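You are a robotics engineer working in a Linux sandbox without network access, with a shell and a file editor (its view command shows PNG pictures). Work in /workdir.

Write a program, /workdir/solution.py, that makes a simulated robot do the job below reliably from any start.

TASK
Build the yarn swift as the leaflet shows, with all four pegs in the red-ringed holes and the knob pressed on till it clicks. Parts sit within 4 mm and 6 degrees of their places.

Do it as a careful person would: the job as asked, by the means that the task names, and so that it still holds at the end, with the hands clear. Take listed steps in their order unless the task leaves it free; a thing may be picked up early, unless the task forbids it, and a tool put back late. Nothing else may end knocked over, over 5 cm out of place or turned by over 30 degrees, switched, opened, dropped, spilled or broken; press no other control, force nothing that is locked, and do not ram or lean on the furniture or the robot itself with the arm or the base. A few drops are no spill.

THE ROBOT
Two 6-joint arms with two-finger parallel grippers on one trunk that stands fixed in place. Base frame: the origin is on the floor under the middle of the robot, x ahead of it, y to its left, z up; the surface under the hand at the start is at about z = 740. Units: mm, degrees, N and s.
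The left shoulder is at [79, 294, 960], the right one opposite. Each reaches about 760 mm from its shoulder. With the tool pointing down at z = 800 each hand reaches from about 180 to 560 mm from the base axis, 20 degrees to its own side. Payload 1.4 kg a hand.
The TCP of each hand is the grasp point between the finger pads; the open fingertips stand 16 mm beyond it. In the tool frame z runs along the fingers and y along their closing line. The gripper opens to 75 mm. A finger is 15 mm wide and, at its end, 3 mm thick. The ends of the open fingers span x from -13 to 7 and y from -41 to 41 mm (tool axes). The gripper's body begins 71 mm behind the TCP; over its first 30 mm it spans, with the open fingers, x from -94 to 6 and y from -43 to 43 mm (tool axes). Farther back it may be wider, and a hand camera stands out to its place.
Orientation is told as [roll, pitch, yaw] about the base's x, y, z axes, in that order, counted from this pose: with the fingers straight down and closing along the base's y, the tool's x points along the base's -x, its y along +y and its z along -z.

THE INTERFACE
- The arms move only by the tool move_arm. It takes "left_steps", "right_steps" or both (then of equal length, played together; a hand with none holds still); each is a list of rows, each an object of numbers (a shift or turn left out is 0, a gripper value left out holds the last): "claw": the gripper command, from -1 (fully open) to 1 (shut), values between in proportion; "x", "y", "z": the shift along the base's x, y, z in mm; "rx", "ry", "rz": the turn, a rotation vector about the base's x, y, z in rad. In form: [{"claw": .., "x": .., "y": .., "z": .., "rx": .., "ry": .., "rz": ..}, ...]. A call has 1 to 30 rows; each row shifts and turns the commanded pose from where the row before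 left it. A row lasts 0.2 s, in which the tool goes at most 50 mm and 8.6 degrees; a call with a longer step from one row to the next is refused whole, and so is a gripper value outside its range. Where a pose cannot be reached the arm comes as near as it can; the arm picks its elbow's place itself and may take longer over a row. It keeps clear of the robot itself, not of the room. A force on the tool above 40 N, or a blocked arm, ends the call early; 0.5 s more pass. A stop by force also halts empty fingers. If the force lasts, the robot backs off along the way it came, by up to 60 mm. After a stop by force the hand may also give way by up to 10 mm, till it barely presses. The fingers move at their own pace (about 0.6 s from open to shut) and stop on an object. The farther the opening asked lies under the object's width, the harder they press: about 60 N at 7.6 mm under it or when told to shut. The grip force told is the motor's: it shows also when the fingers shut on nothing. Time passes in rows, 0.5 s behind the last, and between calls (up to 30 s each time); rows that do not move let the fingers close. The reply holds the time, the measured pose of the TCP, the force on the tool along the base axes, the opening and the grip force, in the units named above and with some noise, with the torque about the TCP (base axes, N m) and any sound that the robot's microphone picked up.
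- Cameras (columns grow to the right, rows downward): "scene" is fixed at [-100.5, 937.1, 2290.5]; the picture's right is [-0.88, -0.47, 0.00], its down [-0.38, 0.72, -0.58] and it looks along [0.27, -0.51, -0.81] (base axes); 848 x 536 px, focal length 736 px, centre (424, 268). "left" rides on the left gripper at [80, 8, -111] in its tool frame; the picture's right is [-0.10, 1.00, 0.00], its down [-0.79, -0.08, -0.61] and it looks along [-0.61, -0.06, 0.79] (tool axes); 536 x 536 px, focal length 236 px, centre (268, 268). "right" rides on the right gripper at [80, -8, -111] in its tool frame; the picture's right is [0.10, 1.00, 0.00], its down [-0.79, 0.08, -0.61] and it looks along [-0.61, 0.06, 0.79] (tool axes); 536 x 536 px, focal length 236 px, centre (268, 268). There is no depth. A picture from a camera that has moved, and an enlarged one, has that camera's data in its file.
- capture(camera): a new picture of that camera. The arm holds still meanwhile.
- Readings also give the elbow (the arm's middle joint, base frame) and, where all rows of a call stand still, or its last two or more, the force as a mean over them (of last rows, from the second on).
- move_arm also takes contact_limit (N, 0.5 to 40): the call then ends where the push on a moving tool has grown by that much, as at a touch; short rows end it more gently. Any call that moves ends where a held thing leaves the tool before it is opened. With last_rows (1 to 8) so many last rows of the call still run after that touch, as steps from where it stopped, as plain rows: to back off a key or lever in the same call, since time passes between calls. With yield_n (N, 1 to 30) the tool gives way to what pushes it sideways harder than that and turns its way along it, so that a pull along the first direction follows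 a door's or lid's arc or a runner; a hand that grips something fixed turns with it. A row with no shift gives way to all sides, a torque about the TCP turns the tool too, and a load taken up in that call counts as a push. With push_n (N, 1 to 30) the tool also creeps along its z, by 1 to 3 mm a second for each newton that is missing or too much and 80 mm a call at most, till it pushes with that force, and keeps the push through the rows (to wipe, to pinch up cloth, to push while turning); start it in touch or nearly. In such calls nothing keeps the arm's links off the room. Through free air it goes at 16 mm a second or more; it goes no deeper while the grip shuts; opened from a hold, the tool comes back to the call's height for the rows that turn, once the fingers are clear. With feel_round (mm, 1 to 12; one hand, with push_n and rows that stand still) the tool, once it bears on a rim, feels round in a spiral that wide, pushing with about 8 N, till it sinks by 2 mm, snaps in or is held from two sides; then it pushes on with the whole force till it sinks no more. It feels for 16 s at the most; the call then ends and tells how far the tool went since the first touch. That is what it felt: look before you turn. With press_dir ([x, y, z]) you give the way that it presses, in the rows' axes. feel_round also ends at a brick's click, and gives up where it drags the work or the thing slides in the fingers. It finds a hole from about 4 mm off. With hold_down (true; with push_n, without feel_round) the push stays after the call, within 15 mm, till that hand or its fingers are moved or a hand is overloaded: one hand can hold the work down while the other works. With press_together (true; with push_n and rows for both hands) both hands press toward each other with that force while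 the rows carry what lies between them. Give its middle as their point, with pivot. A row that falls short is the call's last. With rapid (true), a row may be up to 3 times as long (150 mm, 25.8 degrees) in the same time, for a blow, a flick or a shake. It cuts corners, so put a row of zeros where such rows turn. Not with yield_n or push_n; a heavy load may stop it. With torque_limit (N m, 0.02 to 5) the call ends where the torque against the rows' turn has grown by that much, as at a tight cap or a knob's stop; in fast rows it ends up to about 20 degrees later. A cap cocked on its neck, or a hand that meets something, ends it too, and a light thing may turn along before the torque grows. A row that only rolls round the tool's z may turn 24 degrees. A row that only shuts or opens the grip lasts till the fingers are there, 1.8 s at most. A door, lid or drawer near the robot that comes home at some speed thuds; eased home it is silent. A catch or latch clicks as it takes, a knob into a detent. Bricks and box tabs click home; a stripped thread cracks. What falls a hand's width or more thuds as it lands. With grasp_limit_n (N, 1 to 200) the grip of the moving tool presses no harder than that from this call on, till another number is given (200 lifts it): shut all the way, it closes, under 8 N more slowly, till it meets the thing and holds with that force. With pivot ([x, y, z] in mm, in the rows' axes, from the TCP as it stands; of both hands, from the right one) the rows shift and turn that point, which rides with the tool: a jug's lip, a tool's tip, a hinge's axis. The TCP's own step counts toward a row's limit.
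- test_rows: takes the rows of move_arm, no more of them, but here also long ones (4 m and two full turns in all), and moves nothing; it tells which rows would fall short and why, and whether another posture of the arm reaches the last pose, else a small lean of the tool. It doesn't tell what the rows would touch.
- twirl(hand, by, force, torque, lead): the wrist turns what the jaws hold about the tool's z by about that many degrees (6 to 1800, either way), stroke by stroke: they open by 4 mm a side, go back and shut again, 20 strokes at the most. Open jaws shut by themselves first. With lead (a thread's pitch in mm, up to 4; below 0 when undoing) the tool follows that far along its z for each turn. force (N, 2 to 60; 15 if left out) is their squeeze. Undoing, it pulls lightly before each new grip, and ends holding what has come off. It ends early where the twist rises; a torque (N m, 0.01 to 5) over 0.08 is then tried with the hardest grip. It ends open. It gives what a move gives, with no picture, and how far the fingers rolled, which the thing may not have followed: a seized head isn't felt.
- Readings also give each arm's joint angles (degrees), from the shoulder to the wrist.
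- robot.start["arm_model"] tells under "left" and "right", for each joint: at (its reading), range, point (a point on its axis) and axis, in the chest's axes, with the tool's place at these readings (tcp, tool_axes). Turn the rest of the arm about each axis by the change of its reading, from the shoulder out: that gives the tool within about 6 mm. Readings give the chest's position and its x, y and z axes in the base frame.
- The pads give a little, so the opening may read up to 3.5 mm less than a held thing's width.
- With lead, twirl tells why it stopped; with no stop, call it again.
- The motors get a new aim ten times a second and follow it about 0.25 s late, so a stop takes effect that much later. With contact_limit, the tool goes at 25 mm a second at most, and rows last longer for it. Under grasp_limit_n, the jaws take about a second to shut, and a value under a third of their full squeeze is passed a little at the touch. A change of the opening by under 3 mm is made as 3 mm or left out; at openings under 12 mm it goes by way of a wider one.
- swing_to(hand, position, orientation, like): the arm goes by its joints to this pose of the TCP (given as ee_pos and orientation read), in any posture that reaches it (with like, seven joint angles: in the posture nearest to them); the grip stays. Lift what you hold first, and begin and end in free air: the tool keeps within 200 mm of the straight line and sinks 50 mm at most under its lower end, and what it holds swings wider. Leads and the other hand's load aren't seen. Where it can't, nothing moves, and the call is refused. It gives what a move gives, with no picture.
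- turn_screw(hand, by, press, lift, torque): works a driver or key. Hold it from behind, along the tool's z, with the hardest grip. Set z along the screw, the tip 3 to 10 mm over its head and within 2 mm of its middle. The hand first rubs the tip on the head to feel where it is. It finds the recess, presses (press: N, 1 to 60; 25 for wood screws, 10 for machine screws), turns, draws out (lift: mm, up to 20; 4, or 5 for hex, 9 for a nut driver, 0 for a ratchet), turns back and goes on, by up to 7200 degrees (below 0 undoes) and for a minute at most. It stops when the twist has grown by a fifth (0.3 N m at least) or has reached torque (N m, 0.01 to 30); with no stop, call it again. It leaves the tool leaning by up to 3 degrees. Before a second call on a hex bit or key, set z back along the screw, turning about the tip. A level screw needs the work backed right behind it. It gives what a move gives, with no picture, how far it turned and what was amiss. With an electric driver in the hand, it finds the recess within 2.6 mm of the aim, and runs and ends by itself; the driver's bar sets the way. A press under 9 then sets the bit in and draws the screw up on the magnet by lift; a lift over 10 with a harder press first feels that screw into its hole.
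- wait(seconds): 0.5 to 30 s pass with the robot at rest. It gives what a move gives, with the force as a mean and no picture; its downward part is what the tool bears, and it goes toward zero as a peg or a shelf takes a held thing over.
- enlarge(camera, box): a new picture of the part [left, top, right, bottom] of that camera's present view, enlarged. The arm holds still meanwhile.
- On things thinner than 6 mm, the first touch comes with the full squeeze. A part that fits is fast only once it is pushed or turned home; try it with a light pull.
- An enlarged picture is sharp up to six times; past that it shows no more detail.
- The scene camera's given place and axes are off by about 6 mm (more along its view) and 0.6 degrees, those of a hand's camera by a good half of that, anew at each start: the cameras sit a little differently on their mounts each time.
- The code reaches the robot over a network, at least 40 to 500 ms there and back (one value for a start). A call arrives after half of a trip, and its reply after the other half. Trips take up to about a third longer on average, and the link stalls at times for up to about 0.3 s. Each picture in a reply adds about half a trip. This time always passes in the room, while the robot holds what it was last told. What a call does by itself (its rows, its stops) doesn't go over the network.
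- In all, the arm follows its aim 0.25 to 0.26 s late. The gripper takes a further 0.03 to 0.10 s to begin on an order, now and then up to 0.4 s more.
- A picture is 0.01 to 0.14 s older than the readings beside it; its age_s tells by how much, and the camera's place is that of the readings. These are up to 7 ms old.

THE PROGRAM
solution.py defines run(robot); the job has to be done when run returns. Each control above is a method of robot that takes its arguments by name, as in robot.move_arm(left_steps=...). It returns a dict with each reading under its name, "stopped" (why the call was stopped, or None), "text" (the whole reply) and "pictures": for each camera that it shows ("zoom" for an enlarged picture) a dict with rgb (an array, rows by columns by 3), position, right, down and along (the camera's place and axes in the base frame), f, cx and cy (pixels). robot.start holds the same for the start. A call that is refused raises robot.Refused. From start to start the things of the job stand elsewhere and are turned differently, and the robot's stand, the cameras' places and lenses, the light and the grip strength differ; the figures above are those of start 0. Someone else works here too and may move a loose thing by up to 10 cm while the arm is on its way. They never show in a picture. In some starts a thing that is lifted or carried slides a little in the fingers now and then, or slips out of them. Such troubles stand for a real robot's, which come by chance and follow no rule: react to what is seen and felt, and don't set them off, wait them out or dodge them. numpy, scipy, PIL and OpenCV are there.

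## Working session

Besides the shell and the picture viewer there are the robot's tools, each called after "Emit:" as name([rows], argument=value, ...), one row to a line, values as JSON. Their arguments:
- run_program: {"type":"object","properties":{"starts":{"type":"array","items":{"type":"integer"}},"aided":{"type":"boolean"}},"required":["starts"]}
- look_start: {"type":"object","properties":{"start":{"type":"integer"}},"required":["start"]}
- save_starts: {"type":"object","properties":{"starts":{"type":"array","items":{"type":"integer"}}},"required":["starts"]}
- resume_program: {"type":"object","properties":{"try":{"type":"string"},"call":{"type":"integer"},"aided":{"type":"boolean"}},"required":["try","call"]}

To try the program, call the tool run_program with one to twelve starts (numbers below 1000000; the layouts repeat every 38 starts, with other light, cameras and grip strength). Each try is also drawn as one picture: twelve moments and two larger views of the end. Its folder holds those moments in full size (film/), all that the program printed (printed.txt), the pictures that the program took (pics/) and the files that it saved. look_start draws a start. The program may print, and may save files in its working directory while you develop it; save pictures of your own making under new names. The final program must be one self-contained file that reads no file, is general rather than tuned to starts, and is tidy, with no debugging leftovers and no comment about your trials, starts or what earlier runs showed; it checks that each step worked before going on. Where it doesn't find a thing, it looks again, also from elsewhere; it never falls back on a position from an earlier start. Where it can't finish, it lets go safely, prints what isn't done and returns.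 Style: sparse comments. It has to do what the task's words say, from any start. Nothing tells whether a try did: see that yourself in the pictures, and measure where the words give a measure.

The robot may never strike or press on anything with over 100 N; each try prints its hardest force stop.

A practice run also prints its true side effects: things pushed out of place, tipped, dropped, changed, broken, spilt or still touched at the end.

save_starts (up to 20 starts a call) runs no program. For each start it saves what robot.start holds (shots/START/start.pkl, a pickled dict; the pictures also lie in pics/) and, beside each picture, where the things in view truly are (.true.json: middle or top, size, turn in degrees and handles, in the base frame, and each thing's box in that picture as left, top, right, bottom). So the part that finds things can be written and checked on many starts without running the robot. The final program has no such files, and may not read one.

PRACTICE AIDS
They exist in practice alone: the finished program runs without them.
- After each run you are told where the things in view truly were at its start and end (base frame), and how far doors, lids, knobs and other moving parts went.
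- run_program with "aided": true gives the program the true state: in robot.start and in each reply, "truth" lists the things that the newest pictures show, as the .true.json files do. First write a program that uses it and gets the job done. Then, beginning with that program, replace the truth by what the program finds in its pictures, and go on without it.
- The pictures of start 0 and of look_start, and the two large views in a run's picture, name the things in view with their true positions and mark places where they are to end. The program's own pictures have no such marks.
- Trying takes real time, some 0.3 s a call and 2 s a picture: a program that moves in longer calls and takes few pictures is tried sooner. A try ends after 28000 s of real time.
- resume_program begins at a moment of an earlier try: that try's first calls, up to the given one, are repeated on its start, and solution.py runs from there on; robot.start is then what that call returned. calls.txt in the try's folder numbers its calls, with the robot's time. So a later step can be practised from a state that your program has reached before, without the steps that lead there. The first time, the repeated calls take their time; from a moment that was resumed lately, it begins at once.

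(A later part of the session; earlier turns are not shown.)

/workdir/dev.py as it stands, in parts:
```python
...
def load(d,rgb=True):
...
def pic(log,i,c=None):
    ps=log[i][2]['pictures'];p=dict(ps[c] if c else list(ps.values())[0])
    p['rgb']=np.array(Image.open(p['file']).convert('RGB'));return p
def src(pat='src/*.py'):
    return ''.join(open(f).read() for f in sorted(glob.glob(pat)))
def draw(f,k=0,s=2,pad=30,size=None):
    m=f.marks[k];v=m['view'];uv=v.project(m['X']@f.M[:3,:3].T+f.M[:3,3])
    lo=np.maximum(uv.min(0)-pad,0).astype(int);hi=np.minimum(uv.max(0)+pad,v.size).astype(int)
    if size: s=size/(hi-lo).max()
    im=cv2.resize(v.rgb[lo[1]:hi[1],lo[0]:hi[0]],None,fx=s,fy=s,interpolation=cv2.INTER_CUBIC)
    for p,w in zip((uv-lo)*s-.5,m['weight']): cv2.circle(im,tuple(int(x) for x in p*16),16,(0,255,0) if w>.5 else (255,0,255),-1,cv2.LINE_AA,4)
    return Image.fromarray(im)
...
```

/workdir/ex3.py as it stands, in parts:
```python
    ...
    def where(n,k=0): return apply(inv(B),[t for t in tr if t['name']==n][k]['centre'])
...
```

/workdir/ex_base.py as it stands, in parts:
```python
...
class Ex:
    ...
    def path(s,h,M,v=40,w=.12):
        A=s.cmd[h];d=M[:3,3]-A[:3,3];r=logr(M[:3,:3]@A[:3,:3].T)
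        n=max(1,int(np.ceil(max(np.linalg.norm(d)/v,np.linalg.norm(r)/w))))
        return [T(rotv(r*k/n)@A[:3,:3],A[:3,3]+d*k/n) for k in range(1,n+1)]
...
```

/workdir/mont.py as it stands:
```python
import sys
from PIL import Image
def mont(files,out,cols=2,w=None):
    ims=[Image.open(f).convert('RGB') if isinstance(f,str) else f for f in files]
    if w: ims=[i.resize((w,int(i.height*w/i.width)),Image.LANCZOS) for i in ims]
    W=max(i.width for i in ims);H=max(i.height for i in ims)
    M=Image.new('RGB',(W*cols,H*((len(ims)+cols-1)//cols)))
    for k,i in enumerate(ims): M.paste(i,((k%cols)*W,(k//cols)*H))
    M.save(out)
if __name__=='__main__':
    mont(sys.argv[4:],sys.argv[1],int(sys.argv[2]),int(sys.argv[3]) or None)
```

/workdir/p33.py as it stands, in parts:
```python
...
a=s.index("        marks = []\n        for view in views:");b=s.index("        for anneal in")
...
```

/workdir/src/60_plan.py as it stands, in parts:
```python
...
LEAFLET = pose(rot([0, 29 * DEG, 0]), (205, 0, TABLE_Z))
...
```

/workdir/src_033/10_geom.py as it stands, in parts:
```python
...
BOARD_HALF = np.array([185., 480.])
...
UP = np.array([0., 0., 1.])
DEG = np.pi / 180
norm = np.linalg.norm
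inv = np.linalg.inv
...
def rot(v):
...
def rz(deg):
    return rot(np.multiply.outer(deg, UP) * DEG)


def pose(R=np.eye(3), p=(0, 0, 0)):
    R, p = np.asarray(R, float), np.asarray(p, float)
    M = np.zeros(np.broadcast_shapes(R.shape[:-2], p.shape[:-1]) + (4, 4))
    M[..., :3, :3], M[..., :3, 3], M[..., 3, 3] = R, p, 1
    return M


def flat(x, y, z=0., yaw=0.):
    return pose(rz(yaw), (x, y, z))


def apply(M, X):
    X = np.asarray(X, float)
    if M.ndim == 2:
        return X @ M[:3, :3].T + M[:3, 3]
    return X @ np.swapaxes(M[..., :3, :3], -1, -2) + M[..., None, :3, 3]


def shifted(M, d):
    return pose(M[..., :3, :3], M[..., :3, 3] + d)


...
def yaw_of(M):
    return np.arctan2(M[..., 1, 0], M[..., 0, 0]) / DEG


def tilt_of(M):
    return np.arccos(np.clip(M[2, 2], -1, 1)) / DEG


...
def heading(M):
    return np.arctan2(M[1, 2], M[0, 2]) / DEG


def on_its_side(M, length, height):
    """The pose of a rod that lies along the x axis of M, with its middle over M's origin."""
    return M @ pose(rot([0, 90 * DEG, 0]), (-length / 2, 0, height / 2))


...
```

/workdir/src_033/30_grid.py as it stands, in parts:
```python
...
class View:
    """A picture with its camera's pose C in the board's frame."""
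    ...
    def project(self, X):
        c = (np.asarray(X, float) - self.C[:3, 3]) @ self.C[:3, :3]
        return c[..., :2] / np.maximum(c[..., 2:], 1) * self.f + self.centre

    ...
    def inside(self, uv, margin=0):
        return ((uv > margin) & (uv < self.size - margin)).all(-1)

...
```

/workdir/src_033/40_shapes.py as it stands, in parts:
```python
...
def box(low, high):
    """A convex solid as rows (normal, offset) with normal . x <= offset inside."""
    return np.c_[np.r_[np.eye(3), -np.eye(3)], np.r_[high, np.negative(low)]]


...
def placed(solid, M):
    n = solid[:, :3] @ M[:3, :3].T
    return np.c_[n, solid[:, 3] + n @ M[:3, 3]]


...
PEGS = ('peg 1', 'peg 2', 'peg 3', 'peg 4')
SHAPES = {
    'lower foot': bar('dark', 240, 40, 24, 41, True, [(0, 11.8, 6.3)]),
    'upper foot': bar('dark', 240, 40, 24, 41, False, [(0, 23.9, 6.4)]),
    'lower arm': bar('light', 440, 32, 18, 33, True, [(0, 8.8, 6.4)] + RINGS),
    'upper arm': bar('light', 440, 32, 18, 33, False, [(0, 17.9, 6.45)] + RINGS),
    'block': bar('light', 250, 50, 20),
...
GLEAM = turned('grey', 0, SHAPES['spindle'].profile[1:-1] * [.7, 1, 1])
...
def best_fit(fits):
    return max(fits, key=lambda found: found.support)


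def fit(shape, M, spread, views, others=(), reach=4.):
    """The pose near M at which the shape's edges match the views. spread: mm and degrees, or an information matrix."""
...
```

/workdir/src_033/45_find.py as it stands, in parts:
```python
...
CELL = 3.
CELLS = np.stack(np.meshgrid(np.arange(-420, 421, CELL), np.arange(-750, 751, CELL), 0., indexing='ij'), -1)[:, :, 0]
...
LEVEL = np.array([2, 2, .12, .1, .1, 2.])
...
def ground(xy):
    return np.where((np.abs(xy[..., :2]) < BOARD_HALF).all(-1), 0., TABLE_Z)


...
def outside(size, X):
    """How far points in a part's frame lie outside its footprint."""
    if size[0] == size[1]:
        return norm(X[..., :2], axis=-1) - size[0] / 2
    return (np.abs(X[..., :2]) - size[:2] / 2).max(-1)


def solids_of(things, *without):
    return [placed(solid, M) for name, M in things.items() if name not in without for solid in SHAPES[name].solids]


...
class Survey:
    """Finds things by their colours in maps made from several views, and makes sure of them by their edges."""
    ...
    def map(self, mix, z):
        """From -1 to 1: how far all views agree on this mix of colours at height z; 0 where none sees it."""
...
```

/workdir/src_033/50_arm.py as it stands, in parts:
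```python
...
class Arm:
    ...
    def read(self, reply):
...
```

Emit:
run_program(starts=[0,1,2,3,4,5,6,7])

```text
start 0: the program ran to its end; ended at 177 s after 74 calls; force stops 0; side effects: none; picture: runs/034_start0/film.png
truly, at the start (base frame, mm): lower swift foot middle [579.0, 205.0, 758.0], turned -80.0 degrees; upper swift foot middle [419.0, 321.0, 758.0], turned 93.0 degrees; swift spindle middle [501.0, -280.0, 795.0], turned -90.0 degrees; swift riser middle [500.0, 428.0, 761.0], turned -109.0 degrees; bearing ring middle [293.0, 317.0, 749.0], turned 81.0 degrees; lower swift arm middle [351.0, 268.0, 755.0], turned -90.0 degrees; upper swift arm middle [414.0, -361.0, 755.0], turned 84.0 degrees; swift peg middle [501.0, -180.0, 805.0], turned -90.0 degrees; swift peg middle [501.0, -230.0, 805.0], turned -90.0 degrees; swift peg middle [501.0, -330.0, 805.0], turned -90.0 degrees; swift peg middle [501.0, -380.0, 805.0], turned -90.0 degrees; swift knob middle [494.0, 233.0, 757.0], turned -174.0 degrees; blue project board middle [481.0, 30.0, 743.0], turned -90.0 degrees; peg block middle [501.0, -280.0, 756.0], turned -90.0 degrees
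truly, at the end (base frame, mm): lower swift foot middle [579.0, 205.0, 758.0], turned -80.0 degrees; upper swift foot middle [419.0, 321.0, 758.0], turned 93.0 degrees; swift spindle middle [514.0, -284.0, 802.0], turned -102.0 degrees; swift riser middle [500.0, 428.0, 761.0], turned -109.0 degrees; bearing ring middle [293.0, 317.0, 749.0], turned 81.0 degrees; lower swift arm middle [351.0, 268.0, 755.0], turned -90.0 degrees; upper swift arm middle [414.0, -361.0, 755.0], turned 84.0 degrees; swift peg middle [501.0, -180.0, 805.0], turned -90.0 degrees; swift peg middle [501.0, -230.0, 805.0], turned -90.0 degrees; swift peg middle [501.0, -330.0, 805.0], turned -90.0 degrees; swift peg middle [501.0, -380.0, 805.0], turned -90.0 degrees; swift knob middle [494.0, 233.0, 757.0], turned -174.0 degrees; peg block middle [501.0, -280.0, 756.0], turned -90.0 degrees
drop from [  23. -309.   89.]
Failed('cannot find the spindle')
calls 75

start 1: the program ran to its end; ended at 158 s after 59 calls; force stops 0; side effects: none; picture: runs/034_start1/film.png
truly, at the start (base frame, mm): lower swift foot middle [533.0, 19.0, 758.0], turned -112.0 degrees; upper swift foot middle [382.0, 385.0, 758.0], turned -86.0 degrees; swift spindle middle [451.0, -280.0, 795.0], turned -90.0 degrees; swift riser middle [379.0, 173.0, 761.0], turned -113.0 degrees; bearing ring middle [248.0, 249.0, 750.0], turned 99.0 degrees; lower swift arm middle [301.0, 268.0, 755.0], turned -90.0 degrees; upper swift arm middle [287.0, -297.0, 755.0], turned 80.0 degrees; swift peg middle [451.0, -180.0, 805.0], turned -90.0 degrees; swift peg middle [451.0, -230.0, 805.0], turned -90.0 degrees; swift peg middle [451.0, -330.0, 805.0], turned -90.0 degrees; swift peg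 middle [451.0, -380.0, 805.0], turned -90.0 degrees; swift knob middle [487.0, 188.0, 757.0], turned 97.0 degrees; peg block middle [451.0, -280.0, 756.0], turned -90.0 degrees; blue project board middle [431.0, 30.0, 743.0], turned -90.0 degrees
truly, at the end (base frame, mm): lower swift foot middle [533.0, 19.0, 758.0], turned -112.0 degrees; upper swift foot middle [382.0, 385.0, 758.0], turned -86.0 degrees; swift spindle middle [523.0, -280.0, 752.0], turned -90.0 degrees; swift riser middle [379.0, 173.0, 761.0], turned -113.0 degrees; bearing ring middle [248.0, 249.0, 750.0], turned 99.0 degrees; lower swift arm middle [301.0, 268.0, 755.0], turned -90.0 degrees; upper swift arm middle [287.0, -297.0, 755.0], turned 80.0 degrees; swift peg middle [451.0, -180.0, 805.0], turned -90.0 degrees; swift peg middle [451.0, -230.0, 805.0], turned -90.0 degrees; swift peg middle [451.0, -330.0, 805.0], turned -90.0 degrees; swift peg middle [451.0, -380.0, 805.0], turned -90.0 degrees; swift knob middle [487.0, 188.0, 757.0], turned 97.0 degrees; peg block middle [451.0, -280.0, 756.0], turned -90.0 degrees; blue project board middle [431.0, 30.0, 743.0], turned -90.0 degrees
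drop from [  19. -310.   77.]
found [  48. -310.    6.] 90
Failed('no hand can take the spindle')
calls 60

start 2: the program ran to its end; ended at 154 s after 66 calls; force stops 0; side effects: sw spindle is still touched; picture: runs/034_start2/film.png
truly, at the start (base frame, mm): lower swift foot middle [430.0, -147.0, 758.0], turned -167.0 degrees; upper swift foot middle [491.0, 58.0, 758.0], turned 89.0 degrees; swift spindle middle [398.0, -351.0, 795.0], turned -90.0 degrees; swift riser middle [477.0, 259.0, 761.0], turned 90.0 degrees; bearing ring middle [481.0, 402.0, 750.0], turned -178.0 degrees; lower swift arm middle [249.0, 197.0, 755.0], turned -90.0 degrees; upper swift arm middle [249.0, -279.0, 755.0], turned -90.0 degrees; swift peg middle [399.0, -251.0, 805.0], turned -90.0 degrees; swift peg middle [399.0, -301.0, 805.0], turned -90.0 degrees; swift peg middle [398.0, -401.0, 805.0], turned -90.0 degrees; swift peg middle [398.0, -451.0, 805.0], turned -90.0 degrees; swift knob middle [341.0, -65.0, 757.0], turned -141.0 degrees; peg block middle [398.0, -351.0, 756.0], turned -90.0 degrees; blue project board middle [379.0, -41.0, 743.0], turned -90.0 degrees
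truly, at the end (base frame, mm): lower swift foot middle [430.0, -147.0, 758.0], turned -167.0 degrees; upper swift foot middle [491.0, 58.0, 758.0], turned 89.0 degrees; swift spindle middle [398.0, -352.0, 821.0], turned -90.0 degrees; swift riser middle [477.0, 259.0, 761.0], turned 90.0 degrees; bearing ring middle [481.0, 402.0, 750.0], turned -178.0 degrees; lower swift arm middle [249.0, 197.0, 755.0], turned -90.0 degrees; upper swift arm middle [249.0, -279.0, 755.0], turned -90.0 degrees; swift peg middle [399.0, -252.0, 805.0], turned -90.0 degrees; swift peg middle [399.0, -301.0, 805.0], turned -90.0 degrees; swift peg middle [399.0, -401.0, 805.0], turned -90.0 degrees; swift peg middle [399.0, -451.0, 805.0], turned -90.0 degrees; swift knob middle [341.0, -65.0, 757.0], turned -141.0 degrees; peg block middle [399.0, -352.0, 756.0], turned -90.0 degrees; blue project board middle [379.0, -41.0, 743.0], turned -90.0 degrees
drop from [  26. -310.   54.]
found [  20. -309.    5.] 1
HELD 10.8
calls 67

start 3: the program ran to its end; ended at 137 s after 65 calls; force stops 0; side effects: sw spindle is still touched; picture: runs/034_start3/film.png
truly, at the start (base frame, mm): lower swift foot middle [519.0, -4.0, 758.0], turned 91.0 degrees; upper swift foot middle [565.0, 296.0, 758.0], turned -177.0 degrees; swift spindle middle [501.0, -280.0, 795.0], turned -90.0 degrees; swift riser middle [611.0, 434.0, 761.0], turned 167.0 degrees; bearing ring middle [512.0, 352.0, 750.0], turned -179.0 degrees; lower swift arm middle [329.0, 257.0, 755.0], turned -88.0 degrees; upper swift arm middle [351.0, -208.0, 755.0], turned -90.0 degrees; swift peg middle [501.0, -180.0, 805.0], turned -90.0 degrees; swift peg middle [501.0, -230.0, 805.0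], turned -90.0 degrees; swift peg middle [501.0, -330.0, 805.0], turned -90.0 degrees; swift peg middle [501.0, -380.0, 805.0], turned -90.0 degrees; swift knob middle [574.0, 495.0, 757.0], turned -128.0 degrees; blue project board middle [481.0, 30.0, 743.0], turned -90.0 degrees; peg block middle [501.0, -280.0, 756.0], turned -90.0 degrees
truly, at the end (base frame, mm): lower swift foot middle [519.0, -4.0, 758.0], turned 91.0 degrees; upper swift foot middle [565.0, 296.0, 758.0], turned -177.0 degrees; swift spindle middle [500.0, -280.0, 819.0], turned -89.0 degrees; swift riser middle [611.0, 434.0, 761.0], turned 167.0 degrees; bearing ring middle [512.0, 352.0, 750.0], turned -179.0 degrees; lower swift arm middle [329.0, 257.0, 755.0], turned -88.0 degrees; upper swift arm middle [351.0, -208.0, 755.0], turned -90.0 degrees; swift peg middle [501.0, -180.0, 805.0], turned -90.0 degrees; swift peg middle [501.0, -230.0, 805.0], turned -90.0 degrees; swift peg middle [501.0, -330.0, 805.0], turned -90.0 degrees; swift peg middle [501.0, -380.0, 805.0], turned -90.0 degrees; swift knob middle [574.0, 495.0, 757.0], turned -128.0 degrees; peg block middle [501.0, -280.0, 756.0], turned -90.0 degrees; blue project board middle [481.0, 30.0, 743.0], turned -90.0 degrees
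drop from [  26. -309.   63.]
found [  20. -310.    5.] 0
HELD 10.8
calls 66

start 4: the program ran to its end; ended at 160 s after 58 calls; force stops 0; side effects: none; picture: runs/034_start4/film.png
truly, at the start (base frame, mm): lower swift foot middle [569.0, -6.0, 758.0], turned -46.0 degrees; upper swift foot middle [424.0, 321.0, 758.0], turned -90.0 degrees; swift spindle middle [503.0, -298.0, 795.0], turned -90.0 degrees; swift riser middle [589.0, 392.0, 761.0], turned 77.0 degrees; bearing ring middle [601.0, 236.0, 750.0], turned -38.0 degrees; lower swift arm middle [349.0, 249.0, 755.0], turned -90.0 degrees; upper swift arm middle [378.0, -341.0, 755.0], turned 107.0 degrees; swift peg middle [502.0, -198.0, 805.0], turned -90.0 degrees; swift peg middle [503.0, -248.0, 805.0], turned -90.0 degrees; swift peg middle [503.0, -348.0, 805.0], turned -90.0 degrees; swift peg middle [504.0, -398.0, 805.0], turned -90.0 degrees; swift knob middle [520.0, 310.0, 757.0], turned -93.0 degrees; blue project board middle [481.0, 11.0, 743.0], turned -90.0 degrees; peg block middle [503.0, -298.0, 756.0], turned -90.0 degrees
truly, at the end (base frame, mm): lower swift foot middle [569.0, -6.0, 758.0], turned -46.0 degrees; upper swift foot middle [424.0, 321.0, 758.0], turned -90.0 degrees; swift spindle middle [578.0, -300.0, 752.0], turned -92.0 degrees; swift riser middle [589.0, 392.0, 761.0], turned 77.0 degrees; bearing ring middle [601.0, 236.0, 750.0], turned -38.0 degrees; lower swift arm middle [349.0, 249.0, 755.0], turned -90.0 degrees; upper swift arm middle [378.0, -341.0, 755.0], turned 107.0 degrees; swift peg middle [502.0, -198.0, 805.0], turned -90.0 degrees; swift peg middle [503.0, -248.0, 805.0], turned -90.0 degrees; swift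 peg middle [503.0, -348.0, 805.0], turned -90.0 degrees; swift peg middle [504.0, -398.0, 805.0], turned -90.0 degrees; swift knob middle [520.0, 310.0, 757.0], turned -93.0 degrees; peg block middle [503.0, -298.0, 756.0], turned -90.0 degrees; blue project board middle [481.0, 11.0, 743.0], turned -90.0 degrees
drop from [  22. -310.   70.]
found [  51. -310.    6.] 90
Failed('no hand can take the spindle')
calls 59

start 5: the program ran to its end; ended at 172 s after 74 calls; force stops 0; side effects: none; picture: runs/034_start5/film.png
truly, at the start (base frame, mm): lower swift foot middle [471.0, -70.0, 758.0], turned -90.0 degrees; upper swift foot middle [551.0, 364.0, 758.0], turned 86.0 degrees; swift spindle middle [451.0, -380.0, 795.0], turned -90.0 degrees; swift riser middle [542.0, 1.0, 761.0], turned -174.0 degrees; bearing ring middle [527.0, 202.0, 750.0], turned -36.0 degrees; lower swift arm middle [301.0, 168.0, 755.0], turned -90.0 degrees; upper swift arm middle [358.0, -215.0, 755.0], turned 87.0 degrees; swift peg middle [451.0, -280.0, 805.0], turned -90.0 degrees; swift peg middle [451.0, -330.0, 805.0], turned -90.0 degrees; swift peg middle [451.0, -430.0, 805.0], turned -90.0 degrees; swift peg middle [451.0, -480.0, 805.0], turned -90.0 degrees; swift knob middle [358.0, 304.0, 757.0], turned 76.0 degrees; peg block middle [451.0, -380.0, 756.0], turned -90.0 degrees; blue project board middle [431.0, -70.0, 743.0], turned -90.0 degrees
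truly, at the end (base frame, mm): lower swift foot middle [471.0, -70.0, 758.0], turned -90.0 degrees; upper swift foot middle [551.0, 364.0, 758.0], turned 86.0 degrees; swift spindle middle [470.0, -416.0, 772.0], turned -167.0 degrees; swift riser middle [542.0, 1.0, 761.0], turned -174.0 degrees; bearing ring middle [527.0, 202.0, 750.0], turned -36.0 degrees; lower swift arm middle [301.0, 168.0, 755.0], turned -90.0 degrees; upper swift arm middle [358.0, -215.0, 755.0], turned 87.0 degrees; swift peg middle [451.0, -280.0, 805.0], turned -90.0 degrees; swift peg middle [451.0, -330.0, 805.0], turned -90.0 degrees; swift peg middle [450.0, -431.0, 805.0], turned -92.0 degrees; swift peg middle [451.0, -480.0, 805.0], turned -90.0 degrees; swift knob middle [358.0, 304.0, 757.0], turned 76.0 degrees; peg block middle [451.0, -380.0, 756.0], turned -90.0 degrees
drop from [  18. -310.   63.]
Failed('cannot find the spindle')
calls 75

start 6: the program ran to its end; ended at 251 s after 94 calls; force stops 0; side effects: sw spindle is still touched; picture: runs/034_start6/film.png
truly, at the start (base frame, mm): lower swift foot middle [537.0, 183.0, 758.0], turned 110.0 degrees; upper swift foot middle [362.0, 549.0, 758.0], turned 89.0 degrees; swift spindle middle [455.0, -164.0, 795.0], turned -90.0 degrees; swift riser middle [547.0, 507.0, 761.0], turned 79.0 degrees; bearing ring middle [501.0, 383.0, 750.0], turned 46.0 degrees; lower swift arm middle [300.0, 383.0, 755.0], turned -90.0 degrees; upper swift arm middle [317.0, -192.0, 755.0], turned -102.0 degrees; swift peg middle [454.0, -64.0, 805.0], turned -90.0 degrees; swift peg middle [454.0, -114.0, 805.0], turned -90.0 degrees; swift peg middle [455.0, -214.0, 805.0], turned -90.0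 degrees; swift peg middle [456.0, -264.0, 805.0], turned -90.0 degrees; swift knob middle [358.0, 103.0, 757.0], turned 17.0 degrees; blue project board middle [432.0, 146.0, 743.0], turned -90.0 degrees; peg block middle [455.0, -164.0, 756.0], turned -90.0 degrees; swift leaflet middle [759.0, 134.0, 873.0], turned -83.0 degrees
truly, at the end (base frame, mm): lower swift foot middle [537.0, 183.0, 758.0], turned 110.0 degrees; upper swift foot middle [362.0, 549.0, 758.0], turned 89.0 degrees; swift spindle middle [392.0, -124.0, 776.0], turned -125.0 degrees; swift riser middle [547.0, 507.0, 761.0], turned 79.0 degrees; bearing ring middle [501.0, 383.0, 750.0], turned 46.0 degrees; lower swift arm middle [300.0, 383.0, 755.0], turned -90.0 degrees; upper swift arm middle [317.0, -192.0, 755.0], turned -102.0 degrees; swift peg middle [456.0, -63.0, 805.0], turned -90.0 degrees; swift peg middle [456.0, -113.0, 805.0], turned -90.0 degrees; swift peg middle [456.0, -213.0, 805.0], turned -90.0 degrees; swift peg middle [456.0, -263.0, 805.0], turned -90.0 degrees; swift knob middle [358.0, 103.0, 757.0], turned 17.0 degrees; peg block middle [456.0, -163.0, 756.0], turned -90.0 degrees; blue project board middle [432.0, 146.0, 743.0], turned -90.0 degrees; swift leaflet middle [759.0, 134.0, 873.0], turned -83.0 degrees
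drop from [  26. -308.   57.]
found [   5. -276.    6.] 90
HELD 10.5
calls 95

start 7: the program ran to its end; ended at 165 s after 74 calls; force stops 0; side effects: none; picture: runs/034_start7/film.png
truly, at the start (base frame, mm): lower swift foot middle [322.0, -169.0, 758.0], turned -100.0 degrees; upper swift foot middle [443.0, 253.0, 758.0], turned -96.0 degrees; swift spindle middle [501.0, -330.0, 795.0], turned -90.0 degrees; swift riser middle [584.0, 369.0, 761.0], turned 116.0 degrees; bearing ring middle [548.0, 116.0, 750.0], turned 149.0 degrees; lower swift arm middle [351.0, 218.0, 755.0], turned -90.0 degrees; upper swift arm middle [421.0, -177.0, 755.0], turned -86.0 degrees; swift peg middle [501.0, -230.0, 805.0], turned -90.0 degrees; swift peg middle [501.0, -280.0, 805.0], turned -90.0 degrees; swift peg middle [501.0, -380.0, 805.0], turned -90.0 degrees; swift peg middle [501.0, -430.0, 805.0], turned -90.0 degrees; swift knob middle [410.0, 77.0, 757.0], turned 0.0 degrees; peg block middle [501.0, -330.0, 756.0], turned -90.0 degrees; blue project board middle [481.0, -20.0, 743.0], turned -90.0 degrees
truly, at the end (base frame, mm): lower swift foot middle [322.0, -169.0, 758.0], turned -100.0 degrees; upper swift foot middle [443.0, 253.0, 758.0], turned -96.0 degrees; swift spindle middle [549.0, -331.0, 764.0], turned -30.0 degrees; swift riser middle [584.0, 369.0, 761.0], turned 116.0 degrees; bearing ring middle [548.0, 116.0, 750.0], turned 149.0 degrees; lower swift arm middle [351.0, 218.0, 755.0], turned -90.0 degrees; upper swift arm middle [421.0, -177.0, 755.0], turned -86.0 degrees; swift peg middle [501.0, -230.0, 805.0], turned -90.0 degrees; swift peg middle [501.0, -280.0, 805.0], turned -90.0 degrees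; swift peg middle [501.0, -380.0, 805.0], turned -90.0 degrees; swift peg middle [501.0, -430.0, 805.0], turned -90.0 degrees; swift knob middle [410.0, 77.0, 757.0], turned 0.0 degrees; peg block middle [501.0, -330.0, 756.0], turned -90.0 degrees
drop from [  22. -309.   59.]
Failed('cannot find the spindle')
calls 75
```

```bash
cd /workdir && cat > t97.py <<'E'
from dev import *
exec(src('src/[0-8]*.py'));dbg=lambda *a,**k:None
ims=[]
for k in sys.argv[2:]:
    d=f'runs/{sys.argv[1]}_start{k}';log,notes=load(d)
    best=None
    for n in notes:
        if n['tag']=='survey' and n['call']>35 and n['view'][2] is not None:
            c,C,info,_=n['view'];p=pic(log,c);v=View(p,C,'x');P=np.array([30,-310,15.]);uv=v.project(P);dist=norm(C[:3,3]-P)
            if v.inside(uv,50) and (best is None or dist<best[0]): best=dist,v,uv
    dist,v,uv=best;h=int(110*v.f/dist);x,y=uv.astype(int)
    ims.append(Image.fromarray(v.rgb[max(y-h,0):y+h,max(x-h,0):x+h]).resize((330,330),Image.BICUBIC))
mont(ims,'pics/a.png',3)
E
python t97.py 034 0 1 4 5 6 7
```

```text
(no output)
```

View /workdir/pics/a.png

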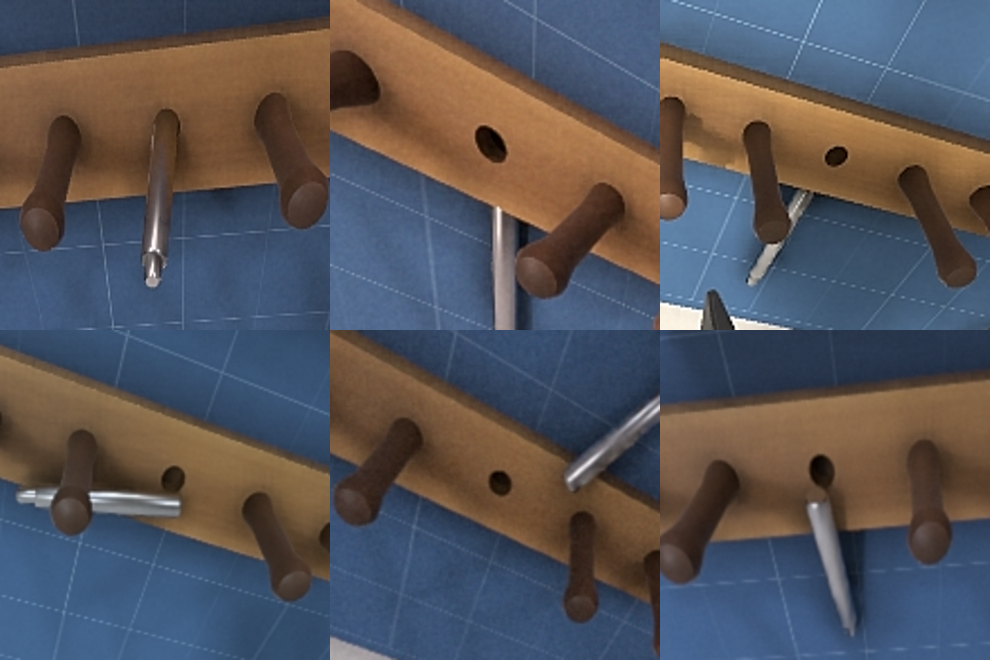

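```bash
cd /workdir; ls -d runs/02[678]_* | tr '\n' ' '; for d in runs/02[678]_*; do grep -h "drop\|DROP" $d/printed.txt | head -2 | tr '\n' ';'; echo; done | head -20; ls t8*.py t9*.py; cat dev_rec.py | sed -n 1,200p | grep -n "view\|state" | head -20
```

```text
runs/026_start1 runs/026_start11 runs/026_start14 runs/026_start3 runs/026_start5 runs/026_start8 runs/027_start1 runs/027_start11 runs/027_start3 runs/027_start5 runs/028_start1 runs/028_start11 runs/028_start3 runs/028_start5 drop spindle from [  58. -168.   39.];drop peg 4 from [  52. -240.   40.];
drop spindle from [   3. -186.  137.];drop peg 1 from [   5. -121.  130.];
drop spindle from [  68. -192.  146.];drop peg 4 from [  64. -245.  136.];
drop spindle from [  38. -230.  139.];drop peg 2 from [  32. -149.   38.];
drop spindle from [  26. -224.  138.];drop peg 2 from [  26. -138.   39.];
drop spindle from [  29. -278.  141.];drop peg 1 from [ 90. -31.  84.];
drop from [  -0. -171.   29.];Trouble: dropped on purpose;
drop from [-59. -94.  26.];Trouble: dropped on purpose;
drop from [ -79. -280.   27.];Trouble: dropped on purpose;
drop from [   3. -207.   29.];Trouble: dropped on purpose;
drop from [ -18. -120.   30.];Trouble: dropped on purpose;
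drop from [ -45. -107.   28.];Trouble: dropped on purpose;
drop from [ -73. -269.   27.];Trouble: dropped on purpose;
drop from [ -83. -236.   27.];Trouble: dropped on purpose;
t8.py
t80.py
t81.py
t82.py
t83.py
t84.py
t85.py
t86.py
t87.py
t88.py
t89.py
t9.py
t90.py
t91.py
t92.py
t93.py
t94.py
t95.py
t96.py
t97.py
23:def dbg(tag,view=None,found=None,**k):
32:    if view is not None: n['view']=(view.picture.get('call'),view.C.copy(),view.info,view.screens);s+=' v%s%s'%(view.picture.get('call'),'' if view.info is not None else '(noloc)')
35:        if found.marks: m=found.marks[-1];n['marks']=(m['view'].picture.get('call'),m['view'].project(apply(found.M,m['X'])).astype('f4'),m['weight'].astype('f2'))
37:        j=REC.job;n['things']=dict(j.things);n['state']=(list(j.done),j.rig.cal.guess.copy(),j.rig.cal.x.copy(),{h:(a.q.copy(),a.aim.copy(),np.r_[a.bias,a.stick],a.eye,a.holds,a.grip) for h,a in j.rig.arms.items()})
```

```bash
cd /workdir && cat > t98.py <<'E'
"""offline rod finder: t98.py RUN..."""
from dev import *
exec(src('src/[0-8]*.py'));dbg=lambda *a,**k:None
if os.path.exists('rod_new.py'): exec(open('rod_new.py').read())
def case(d,nviews=8):
    log,notes=load('runs/'+d)
    sv=[n for n in notes if n['tag']=='survey']
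    later=[n for n in sv if n['call']>30][:nviews]
    views=[]
    for n in later:
        c,C,info,scr=n['view']
        if info is not None:
            v=View(pic(log,c),C,'x');v.info,v.screens=info,scr;views.append(v)
    things=dict(later[-1]['things'])
    return views,things
ims=[]
for d in sys.argv[1:]:
    views,things=case(d);t0=time.time()
    S=Survey(views,[placed(box((0, -230, 0), (10, 270, 310)), LEAFLET)])
    if 'block' in things: things['block']=fit(SHAPES['block'],things['block'],LEVEL,views,solids_of(things,'block')).M
    for name in [n for n in ('spindle',)+PEGS if n not in things]:
        M=S.find_rod(name,things)
        print(d,name,'%.0fs'%(time.time()-t0),None if M is None else (apply(M,UP*SHAPES[name].size[2]/2).round(),round(tilt_of(M)),round(heading(M))),flush=True)
        if M is not None:
            f=fit(SHAPES[name],M,[.1]*6,views,solids_of(things));things[name]=M
            if f.marks: ims.append(draw(f,int(np.argmax([len(m['X']) for m in f.marks])),size=250))
if ims: mont(ims,'pics/a.png',5)
E
cat > rod_new.py <<'E'
def streaks(self, shape, things, count):
    """Poses of a rod, at any slant, along which all views show its colour as a thin streak."""
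    length, step = shape.size[2], 2 * CELL
    heights = np.arange(-3, 110, step)
    maps = [self.map({shape.colour: 1}, z) for z in heights]
    volume = np.stack([cv2.morphologyEx(m, cv2.MORPH_TOPHAT, np.ones((7, 7))) for m in maps], -1)
    volume[outside(2 * BOARD_HALF, CELLS) > (-8 if shape.colour == 'grey' else 100)] = 0
    index = np.argwhere(volume > .3)
    points = CELLS[index[:, 0], index[:, 1]] + UP * heights[index[:, 2], None]
    known = np.any([(points @ s[:, :3].T < s[:, 3] + 5).all(1) for s in solids_of(things)], 0)
    volume[tuple(index[known].T)] = 0
    steps = np.linspace(-.45, .45, 14)[:, None] * length
    axes = np.array([rz(t) @ [np.cos(a * DEG), 0, np.sin(a * DEG)] for a in (0, 12, 24, 45, 66, 78, 90) for t in np.arange(0, 180 if a == 0 else 360, 8 / max(np.cos(a * DEG), .02))])
    for _ in range(count):
        near = cv2.blur(volume, (5, 5))[tuple(index.T)] * volume[tuple(index.T)]
        seeds = points[np.argsort(-near)[:400]]
        X = seeds[:, None, None] + axes[:, None] * steps
        k = np.clip(np.round((X - CELLS[0, 0] - UP * heights[0]) / [CELL, CELL, step]).astype(int), 0, np.array(volume.shape) - 1)
        score = (np.sqrt(volume[k[..., 0], k[..., 1], k[..., 2]]) * (X[..., 2] > ground(X) + 1)).mean(-1)
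        i, j = np.unravel_index(score.argmax(), score.shape)
        yield seeds[i], axes[j], score[i, j]
        along = np.clip((points - seeds[i]) @ axes[j], -length / 2, length / 2)
        volume[tuple(index[norm(points - seeds[i] - along[:, None] * axes[j], axis=1) < 12].T)] = 0

def find_rod(self, name, things):
    shape = SHAPES[name]
    for p, a, s in streaks(self, shape, things, 3):
        print('   ', p, a, round(s, 2))
Survey.find_rod = find_rod
E
python t98.py 034_start{0,1,4,5,6,7} 026_start{1,11,14} 2>&1 | cut -c1-150
```

```text
    [-171.  357.   93.] [0.03 1.   0.  ] 1.31
    [-132.  357.   69.] [0.03 1.   0.  ] 1.23
    [  75. -393.  105.] [-0.39 -0.12  0.91] 1.05
034_start0 spindle 6s None
    [-126.  357.   81.] [0.03 1.   0.  ] 1.3
    [-129.  357.   93.] [0.03 1.   0.  ] 1.29
    [  96. -309.    9.] [1. 0. 0.] 1.28
034_start1 spindle 5s None
    [  96. -420.   75.] [-0.69 -0.15  0.71] 1.36
    [-147.  363.  105.] [0.03 1.   0.  ] 1.38
    [-171.  357.   93.] [0.03 1.   0.  ] 1.32
034_start4 spindle 5s None
    [  18. -333.   81.] [-0.3   0.27  0.91] 1.39
    [-177.   21.  105.] [0.03 1.   0.  ] 1.41
    [-132.  387.   99.] [0.03 1.   0.  ] 1.3
034_start5 spindle 5s None
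    [ -33. -258.   21.] [ 0.82 -0.53  0.21] 1.36
    [-24. 408.  45.] [-0.06  0.4   0.91] 1.0
    [-150.  342.   39.] [0.03 1.   0.  ] 1.3
034_start6 spindle 5s None
    [  99. -387.   81.] [-0.69 -0.15  0.71] 1.37
    [-147.  369.  105.] [0.03 1.   0.  ] 1.37
    [-174.  369.  105.] [0.03 1.   0.  ] 1.33
034_start7 spindle 5s None
    [-156.  360.  105.] [0.03 1.   0.  ] 1.31
    [-153. -441.   57.] [-0.01  0.71  0.71] 1.17
    [-162. -441.   99.] [0.05 0.2  0.98] 1.11
026_start1 spindle 5s None
    [ 213. -312.   63.] [-0.89 -0.2   0.41] 1.39
    [ 240. -327.   39.] [-0.89 -0.2   0.41] 1.37
    [ 225. -297.   63.] [-0.89 -0.2   0.41] 1.36
026_start1 peg 4 8s None
    [-171.  285.   87.] [ 0.16 -0.9   0.41] 1.41
    [-171.  -57.   93.] [ 0.17 -0.37  0.91] 1.41
    [-171.  264.   81.] [ 0.16 -0.9   0.41] 1.41
026_start11 spindle 5s None
    [-54. 405.  87.] [-0.19  0.09  0.98] 1.34
    [  3. -96.  87.] [0. 0. 1.] 1.34
    [-42. 138. 105.] [-0.09  0.19  0.98] 1.24
026_start11 peg 1 9s None
    [-141.  357.   93.] [0.03 1.   0.  ] 1.27
    [-129.  351.   63.] [0.03 1.   0.  ] 1.25
    [-51. -69.   9.] [-0.82 -0.53  0.21] 1.21
026_start14 spindle 5s None
    [-153.  432.   69.] [-0.33 -0.24  0.91] 1.23
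    [-111.  405.  105.] [-0.23 -0.34  0.91] 1.22
    [-60. 333.  99.] [-0.19  0.09  0.98] 1.21
026_start14 peg 4 8s None
```

```bash
cd /workdir && cat > rod_new.py <<'E'
def resting(X, steps, things):
    """Height at the middle and slope of sticks that are let down on the board and the parts; X: points along them."""
    top = ground(X)
    for name, M in things.items():
        size = SHAPES[name].size
        if M[2, 3] < 20 and size[2] < 50:
            top = np.where(outside(size, apply(inv(M), X)) < 2, np.maximum(top, M[2, 3] + size[2]), top)
    i, j = np.nonzero((steps[:, None] < 0) & (steps > 0))
    slopes = (top[:, j] - top[:, i]) / (steps[j] - steps[i])
    heights = top[:, i] - slopes * steps[i]
    return heights.max(1), slopes[np.arange(len(X)), heights.argmax(1)]


def streaks(self, shape, things, count):
    """Frames at the middle of rods that may lie here, flat or on other parts, with their x axes along them."""
    width, _, length = shape.size
    heights, steps = np.arange(0, 43, 6), np.linspace(-.46, .46, 16) * length
    maps = [self.map({shape.colour: 1}, z) for z in heights]
    volume = np.stack([cv2.morphologyEx(m, cv2.MORPH_TOPHAT, np.ones((7, 7))) for m in maps], -1)
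    volume[outside(2 * BOARD_HALF, CELLS) > (-8 if shape.colour == 'grey' else 100)] = 0
    seeds = CELLS.reshape(-1, 3)[np.argsort(-volume.max(-1), None)[:3000]]
    middles = np.array([shifted(flat(0, 0, 0, turn), seeds) for turn in range(0, 180, 6)]).reshape(-1, 4, 4)
    X = apply(middles, steps[:, None] * [1, 0, 0])
    z, slope = resting(X, steps, things)
    X[..., 2] = z[:, None] + slope[:, None] * steps + width / 2
    k = np.clip(np.round((X - CELLS[0, 0]) / [CELL, CELL, 6]).astype(int), 0, np.array(volume.shape) - 1)
    score = np.sqrt(volume[k[..., 0], k[..., 1], k[..., 2]]).mean(1) * (np.abs(slope) < .6)
    for _ in range(count):
        k = score.argmax()
        M = shifted(middles[k], UP * (z[k] + width / 2)) @ pose(rot([0, -np.arctan(slope[k]), 0]))
        yield M, score[k]
        score[outside(shape.size[::-1], apply(inv(M), middles[:, :3, 3])) < 4] = 0

def lying_fit(shape, middle, views, others):
    starts = [on_its_side(middle @ flat(x, y, 0, turn + end), shape.size[2], 0)
              for x in (-2, 2) for y in (-2, 0, 2) for turn in (-3, 3) for end in (0, 180)]
    spread = LEVEL * [2, 2, 1, 1, 1, 2] if tilt_of(middle) < 1 else [4, 4, 1.5, 2, 2, 4]
    return best_fit(fit(shape, M, spread, views, others, 2.3) for M in starts)

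def find_rod(self, name, things):
    shape = SHAPES[name];fits=[]
    for M, s in streaks(self, shape, things, 3):
        f = lying_fit(GLEAM if name == 'spindle' else shape, M, self.views, solids_of(things))
        print('   ', M[:3, 3], round(yaw_of(M)), round(tilt_of(M)), round(s, 2), 'fit %.2f/%d' % (f.support, f.count));fits.append(f)
    fits = [found for found in fits if found.count > 100 and found.support > .53]
    return best_fit(fits).M if fits else None
Survey.find_rod = find_rod
E
python t98.py 034_start{0,1,4,5,6,7} 026_start{1,11,14} 2>&1 | cut -c1-150
```

```text
    [-114.    411.     24.12] 90 0 1.13 fit 0.50/104
    [-114.     66.     24.12] 90 0 1.02 fit 0.48/256
    [123.   108.    29.96] 102 0 0.97 fit 0.44/270
034_start0 spindle 8s None
    [-114.    309.     24.02] 90 0 1.34 fit 0.52/100
    [-114.    375.     24.02] 90 0 1.33 fit 0.53/104
    [-111.  174.    6.] 90 0 1.26 fit 0.87/30
034_start1 spindle 9s (array([-119.,  379.,   24.]), 90, -89)
    [-114.     66.     24.06] 90 0 1.24 fit 0.48/245
    [-114.    117.     24.06] 90 0 1.18 fit 0.48/280
    [  99. -312.    6.] 174 0 1.15 fit 0.72/177
034_start4 spindle 11s (array([  96., -312.,    6.]), 90, -3)
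    [-147.    174.     23.96] 90 0 1.32 fit 0.53/115
    [-114.    414.     23.96] 90 0 1.29 fit 0.49/109
    [-114.    303.     23.96] 90 0 1.2 fit 0.48/172
034_start5 spindle 8s None
    [ -36.   -255.     16.72] 150 15 1.39 fit 0.65/244
    [-114.    174.     24.01] 90 0 1.25 fit 0.65/119
    [-111.   84.    6.] 90 0 1.22 fit 0.87/30
034_start6 spindle 11s (array([ -34., -256.,   18.]), 106, 150)
    [  66.   -312.     19.67] 6 18 1.1 fit 0.68/203
    [-114.    123.     24.04] 90 0 1.09 fit 0.49/260
    [-114.    177.     24.04] 90 0 1.06 fit 0.48/282
034_start7 spindle 10s (array([  66., -311.,   21.]), 109, 4)
    [-114.  312.   24.] 90 0 1.33 fit 0.52/102
    [-114.  381.   24.] 90 0 1.31 fit 0.55/106
    [-111.  171.    6.] 90 0 1.29 fit 0.86/35
026_start1 spindle 11s (array([-119.,  382.,   24.]), 90, -89)
    [-147.    369.     26.85] 90 0 0.92 fit 0.51/101
    [-111.    408.      8.85] 90 0 0.87 fit 0.83/15
    [-243.   -333.      2.85] 0 0 0.81 fit 0.48/81
026_start1 peg 4 23s None
    [ -48. -147.    6.] 156 0 1.41 fit 0.61/224
    [-114.    330.     23.97] 90 0 1.12 fit 0.45/125
    [-114.    414.     23.97] 90 0 1.05 fit 0.50/110
026_start11 spindle 12s (array([ -48., -145.,    6.]), 90, 157)
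    [-204.   -210.      2.85] 90 0 0.98 fit 0.47/56
    [-234.   -189.      2.85] 90 0 0.98 fit 0.53/56
    [-204.    528.      2.85] 90 0 0.94 fit 0.49/67
026_start11 peg 1 25s None
    [-114.    399.     24.11] 90 0 1.29 fit 0.52/67
    [-54. -72.   6.] 36 0 1.23 fit 0.58/210
    [-138.   -417.     24.08] 84 0 1.11 fit 0.59/61
026_start14 spindle 13s (array([-53., -71.,   6.]), 90, -145)
    [-210.   -369.      2.85] 90 0 1.07 fit 0.48/99
    [-207.    105.      2.85] 90 0 1.04 fit 0.43/144
    [-210.   -426.      2.85] 90 0 1.01 fit 0.49/90
026_start14 peg 4 23s None
```

```bash
cd /workdir && python - <<'E'
s=open('rod_new.py').read()
s=s.replace("""    seeds = CELLS""","""    for name, M in things.items():  # colours blend along the parts' edges
        size = SHAPES[name].size
        volume[(np.abs(outside(size, apply(inv(M), CELLS))) < 4)[..., None] & (heights < M[2, 3] + size[2] + 9)] = 0
    seeds = CELLS""")
s=s.replace("things, 3):","things, 4):")
open('rod_new.py','w').write(s)
E
python t98.py 034_start{0,1,4,5,6,7} 026_start{1,3,5,8} 2>&1 | cut -c1-150 | awk '/^ /{if ($(NF-2)>0.85) print; next} {print}'
```

```text
    [-108.  417.    6.] 90 0 0.99 fit 0.72/42
    [123.   108.    29.96] 102 0 0.97 fit 0.44/270
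    [ 99.   246.    29.96] 102 0 0.9 fit 0.44/215
034_start0 spindle 15s None
    [  93. -312.    6.] 0 0 1.22 fit 0.74/184
034_start1 spindle 14s (array([  92., -310.,    6.]), 90, 0)
    [  99. -312.    6.] 174 0 1.15 fit 0.72/177
    [  54. -390.    6.] 90 0 0.87 fit 0.85/29
    [ 174.   -147.     17.98] 96 16 0.87 fit 0.44/206
034_start4 spindle 14s (array([  96., -312.,    6.]), 90, -3)
    [129.   363.    29.99] 84 0 1.0 fit 0.52/213
    [69. 69.  6.] 90 0 0.99 fit 0.71/44
    [150. 390.   6.] 84 0 0.9 fit 0.84/45
034_start5 spindle 12s None
    [ -36.   -255.     16.72] 150 15 1.3 fit 0.65/244
    [-39. 423.   6.] 90 0 1.13 fit 0.85/13
    [-42. 330.   6.] 90 0 0.9 fit 0.84/17
034_start6 spindle 11s (array([ -34., -256.,   18.]), 106, 150)
    [  66.   -312.     19.67] 6 18 1.01 fit 0.68/203
    [  54. -354.    6.] 90 0 0.93 fit 0.80/27
    [-108.  423.    6.] 90 0 0.87 fit 0.61/43
034_start7 spindle 14s (array([  66., -311.,   21.]), 109, 4)
026_start1 spindle 13s None
026_start1 peg 4 26s None
    [ -90. -240.    6.] 66 0 1.4 fit 0.71/293
    [  54.   -105.     29.97] 90 0 1.02 fit 0.45/284
    [69. 39.  6.] 90 0 0.91 fit 0.64/52
026_start3 spindle 12s (array([ -89., -238.,    6.]), 90, -115)
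    [ -51.   -126.      8.85] 168 0 0.96 fit 0.71/252
    [-207.     93.      2.85] 90 0 0.86 fit 0.41/153
    [-219.   -354.      2.85] 90 0 0.86 fit 0.42/102
026_start3 peg 2 22s (array([ -48., -125.,    9.]), 90, -10)
    [ 159. -162.    6.] 66 0 1.0 fit 0.52/253
    [129.   363.    29.98] 84 0 0.99 fit 0.51/216
    [  51. -303.    6.] 90 0 0.94 fit 0.86/16
    [150. 393.   6.] 84 0 0.89 fit 0.84/45
026_start5 spindle 17s None
    [ 168.   -162.      8.85] 66 0 1.31 fit 0.74/250
026_start5 peg 2 30s (array([ 164., -162.,    9.]), 90, 66)
    [105.   117.    29.97] 90 0 1.04 fit 0.46/257
    [120. -24.   6.] 90 0 0.91 fit 0.67/68
    [123. 117.   6.] 90 0 0.89 fit 0.70/52
026_start8 spindle 12s None
    [ 15.   -81.     8.85] 42 0 1.36 fit 0.77/268
    [ -42.   -306.      8.85] 78 0 1.35 fit 0.76/286
    [-285.   -360.      2.85] 90 0 0.87 fit 0.51/42
026_start8 peg 1 22s (array([ 13., -81.,   9.]), 90, -138)
```

```bash
cd /workdir && python - <<'E'
s=open('rod_new.py').read()
a=s.index("    for name, M in things.items():  # colours");b=s.index("    seeds = CELLS")
s=s[:a]+s[b:]
s=s.replace("""    for _ in range(count):
""","""    for name, M in things.items():  # colours blend along the parts' edges
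        score *= (np.abs(outside(SHAPES[name].size, apply(inv(M), X)) + 2) < 6).mean(1) < .75
    for _ in range(count):
""")
s=s.replace("things, 4):","things, 5):").replace("[:3000]","[:5000]")
open('rod_new.py','w').write(s)
E
python t98.py 034_start{1,5} 026_start{1,5,8} 2>&1 | cut -c1-150 | awk '/^ /{if ($(NF-2)>0.85) print; next} {print}'; python - <<'E'
import os;os.chdir('/workdir')
from dev import *
ims=[]
for k in (1,5,8):
    im=Image.open(f'runs/026_start{k}/film.png');print(im.size)
E
```

```text
    [  93. -312.    6.] 0 0 1.22 fit 0.74/184
    [165.  90.  30.] 90 0 0.92 fit 0.32/263
034_start1 spindle 17s (array([  92., -310.,    6.]), 90, 0)
    [  42.   -348.     25.99] 102 0 1.08 fit 0.70/80
    [69. 69.  6.] 90 0 0.99 fit 0.71/44
    [150. 390.   6.] 84 0 0.9 fit 0.84/45
034_start5 spindle 20s None
026_start1 spindle 17s None
026_start1 peg 4 31s None
    [ 159. -162.    6.] 66 0 1.0 fit 0.52/253
    [  51. -303.    6.] 90 0 0.94 fit 0.86/16
    [150. 393.   6.] 84 0 0.89 fit 0.84/45
    [72. 84.  6.] 90 0 0.87 fit 0.58/113
    [-114.    444.     24.04] 90 0 0.86 fit 0.45/108
026_start5 spindle 15s (array([66., 83.,  6.]), 90, -91)
    [ 168.   -162.      8.85] 66 0 1.31 fit 0.74/250
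    [  51.   -423.     25.51] 162 19 0.96 fit 0.43/92
    [  51.   -360.     25.51] 0 19 0.92 fit 0.41/95
026_start5 peg 2 31s (array([ 164., -162.,    9.]), 90, 66)
    [120. -24.   6.] 90 0 0.91 fit 0.67/68
    [123. 117.   6.] 90 0 0.89 fit 0.70/52
026_start8 spindle 19s None
    [ 15.   -81.     8.85] 42 0 1.36 fit 0.77/268
    [ -42.   -306.      8.85] 78 0 1.35 fit 0.76/286
    [-285.   -360.      2.85] 90 0 0.87 fit 0.51/42
026_start8 peg 1 39s (array([ 13., -81.,   9.]), 90, -138)
(1280, 1000)
(1280, 1000)
(1280, 1000)
```

```bash
cd /workdir && grep -h "examine\|loose spindle" runs/028_*/dbg.txt runs/034_start[146]/dbg.txt | cut -c1-100 | grep -v "^[12][0-9] " | head -40
```

```text
99 loose spindle v99 sup 0.69/206 moved=[0.43 0.14 -0.01 0.16 -0.50 -0.00]
103 loose spindle v103 sup 0.71/423 moved=[0.39 0.18 -0.00 0.29 -0.74 -0.00]
136 examine spindle v136 sup 0.61/207 moved=[-0.43 -0.20 0.03 0.01 -0.04 0.13] other=0.58
139 loose spindle v139 sup 0.55/233 moved=[-0.16 -0.03 0.01 0.00 -0.02 0.02]
142 loose spindle v142 sup 0.69/246 moved=[-0.20 -0.02 0.06 0.00 -0.02 0.01]
154 loose spindle v154 sup 0.53/229 moved=[3.27 -1.30 -0.01 0.02 -0.00 0.10]
158 loose spindle v158 sup 0.56/282 moved=[-1.59 0.07 -0.06 0.05 -0.00 0.18]
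162 loose spindle v162 sup 0.73/286 moved=[0.19 0.40 -0.12 0.04 -0.00 -0.08]
107 loose spindle v107 sup 0.71/211 moved=[0.31 -0.08 -0.01 0.03 -0.18 -0.00]
110 loose spindle v110 sup 0.71/433 moved=[0.47 0.20 -0.00 0.16 -0.45 -0.00]
143 examine spindle v143 sup 0.67/195 moved=[-0.46 0.24 0.05 0.06 -0.05 0.63] other=0.60
146 loose spindle v146 sup 0.71/287 moved=[0.10 -0.08 -0.07 0.03 -0.02 -0.01]
151 loose spindle v151 sup 0.70/575 moved=[0.02 0.15 -0.13 0.06 -0.05 0.04]
154 loose spindle v154 sup 0.70/576 moved=[-0.16 -0.09 -0.10 0.05 -0.05 0.04]
109 loose spindle v109 sup 0.69/205 moved=[0.73 0.15 -0.01 0.09 -0.47 -0.00]
113 loose spindle v113 sup 0.71/424 moved=[0.16 0.06 -0.02 0.15 -0.57 -0.00]
146 examine spindle v146 sup 0.50/168 moved=[-0.73 0.13 0.02 -0.02 -0.00 0.22] other=0.43
149 loose spindle v149 sup 0.55/245 moved=[0.07 0.22 -0.02 -0.03 -0.00 0.10]
152 loose spindle v152 sup 0.71/230 moved=[-0.15 0.79 0.01 -0.08 -0.01 -0.06]
164 loose spindle v164 sup 0.51/262 moved=[0.44 0.11 0.02 0.01 0.01 0.27]
188 loose spindle v188 sup 0.09/292 moved=[-0.65 2.14 -0.01 -0.02 -0.01 1.22]
215 examine spindle v215 sup 0.59/177 moved=[-1.26 0.57 0.01 -0.01 -0.00 -0.17] other=0.53
218 loose spindle v218 sup 0.52/282 moved=[-0.00 -0.00 -0.03 -0.02 -0.01 -0.12]
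221 loose spindle v221 sup 0.66/287 moved=[0.17 0.06 -0.10 -0.07 -0.02 0.06]
96 loose spindle v96 sup 0.69/211 moved=[0.79 0.30 -0.01 0.09 -0.45 0.00]
99 loose spindle v99 sup 0.69/434 moved=[0.28 0.09 -0.00 0.18 -0.63 -0.00]
132 examine spindle v132 sup 0.44/128 moved=[-88.80 10.00 0.00 0.01 -0.00 178.98] other=0.40
157 examine spindle v157 sup 0.45/126 moved=[-88.57 10.51 0.00 -0.01 0.00 -178.50] other=0.40
182 examine spindle v182 sup 0.45/128 moved=[-88.42 10.52 0.01 -0.01 0.00 -178.43] other=0.39
59 examine spindle v59 sup 0.46/151 moved=[-0.48 -0.07 0.05 0.00 0.07 0.26]
58 examine spindle v58 sup 0.53/153 moved=[-0.54 -0.20 0.03 0.00 0.05 0.41]
79 examine spindle v79 sup 0.64/168 moved=[-5.07 -4.11 0.03 -0.01 -0.02 -4.63]
84 loose spindle v84 sup 0.53/206 moved=[-3.43 -3.87 0.00 -0.01 -0.01 -3.67]
87 loose spindle v87 sup 0.63/124 moved=[-8.41 -12.09 -0.03 -0.02 -0.02 -1.96]
90 loose spindle v90 sup 0.76/188 moved=[-1.89 -3.50 -0.04 -0.04 -0.06 -3.08]
```

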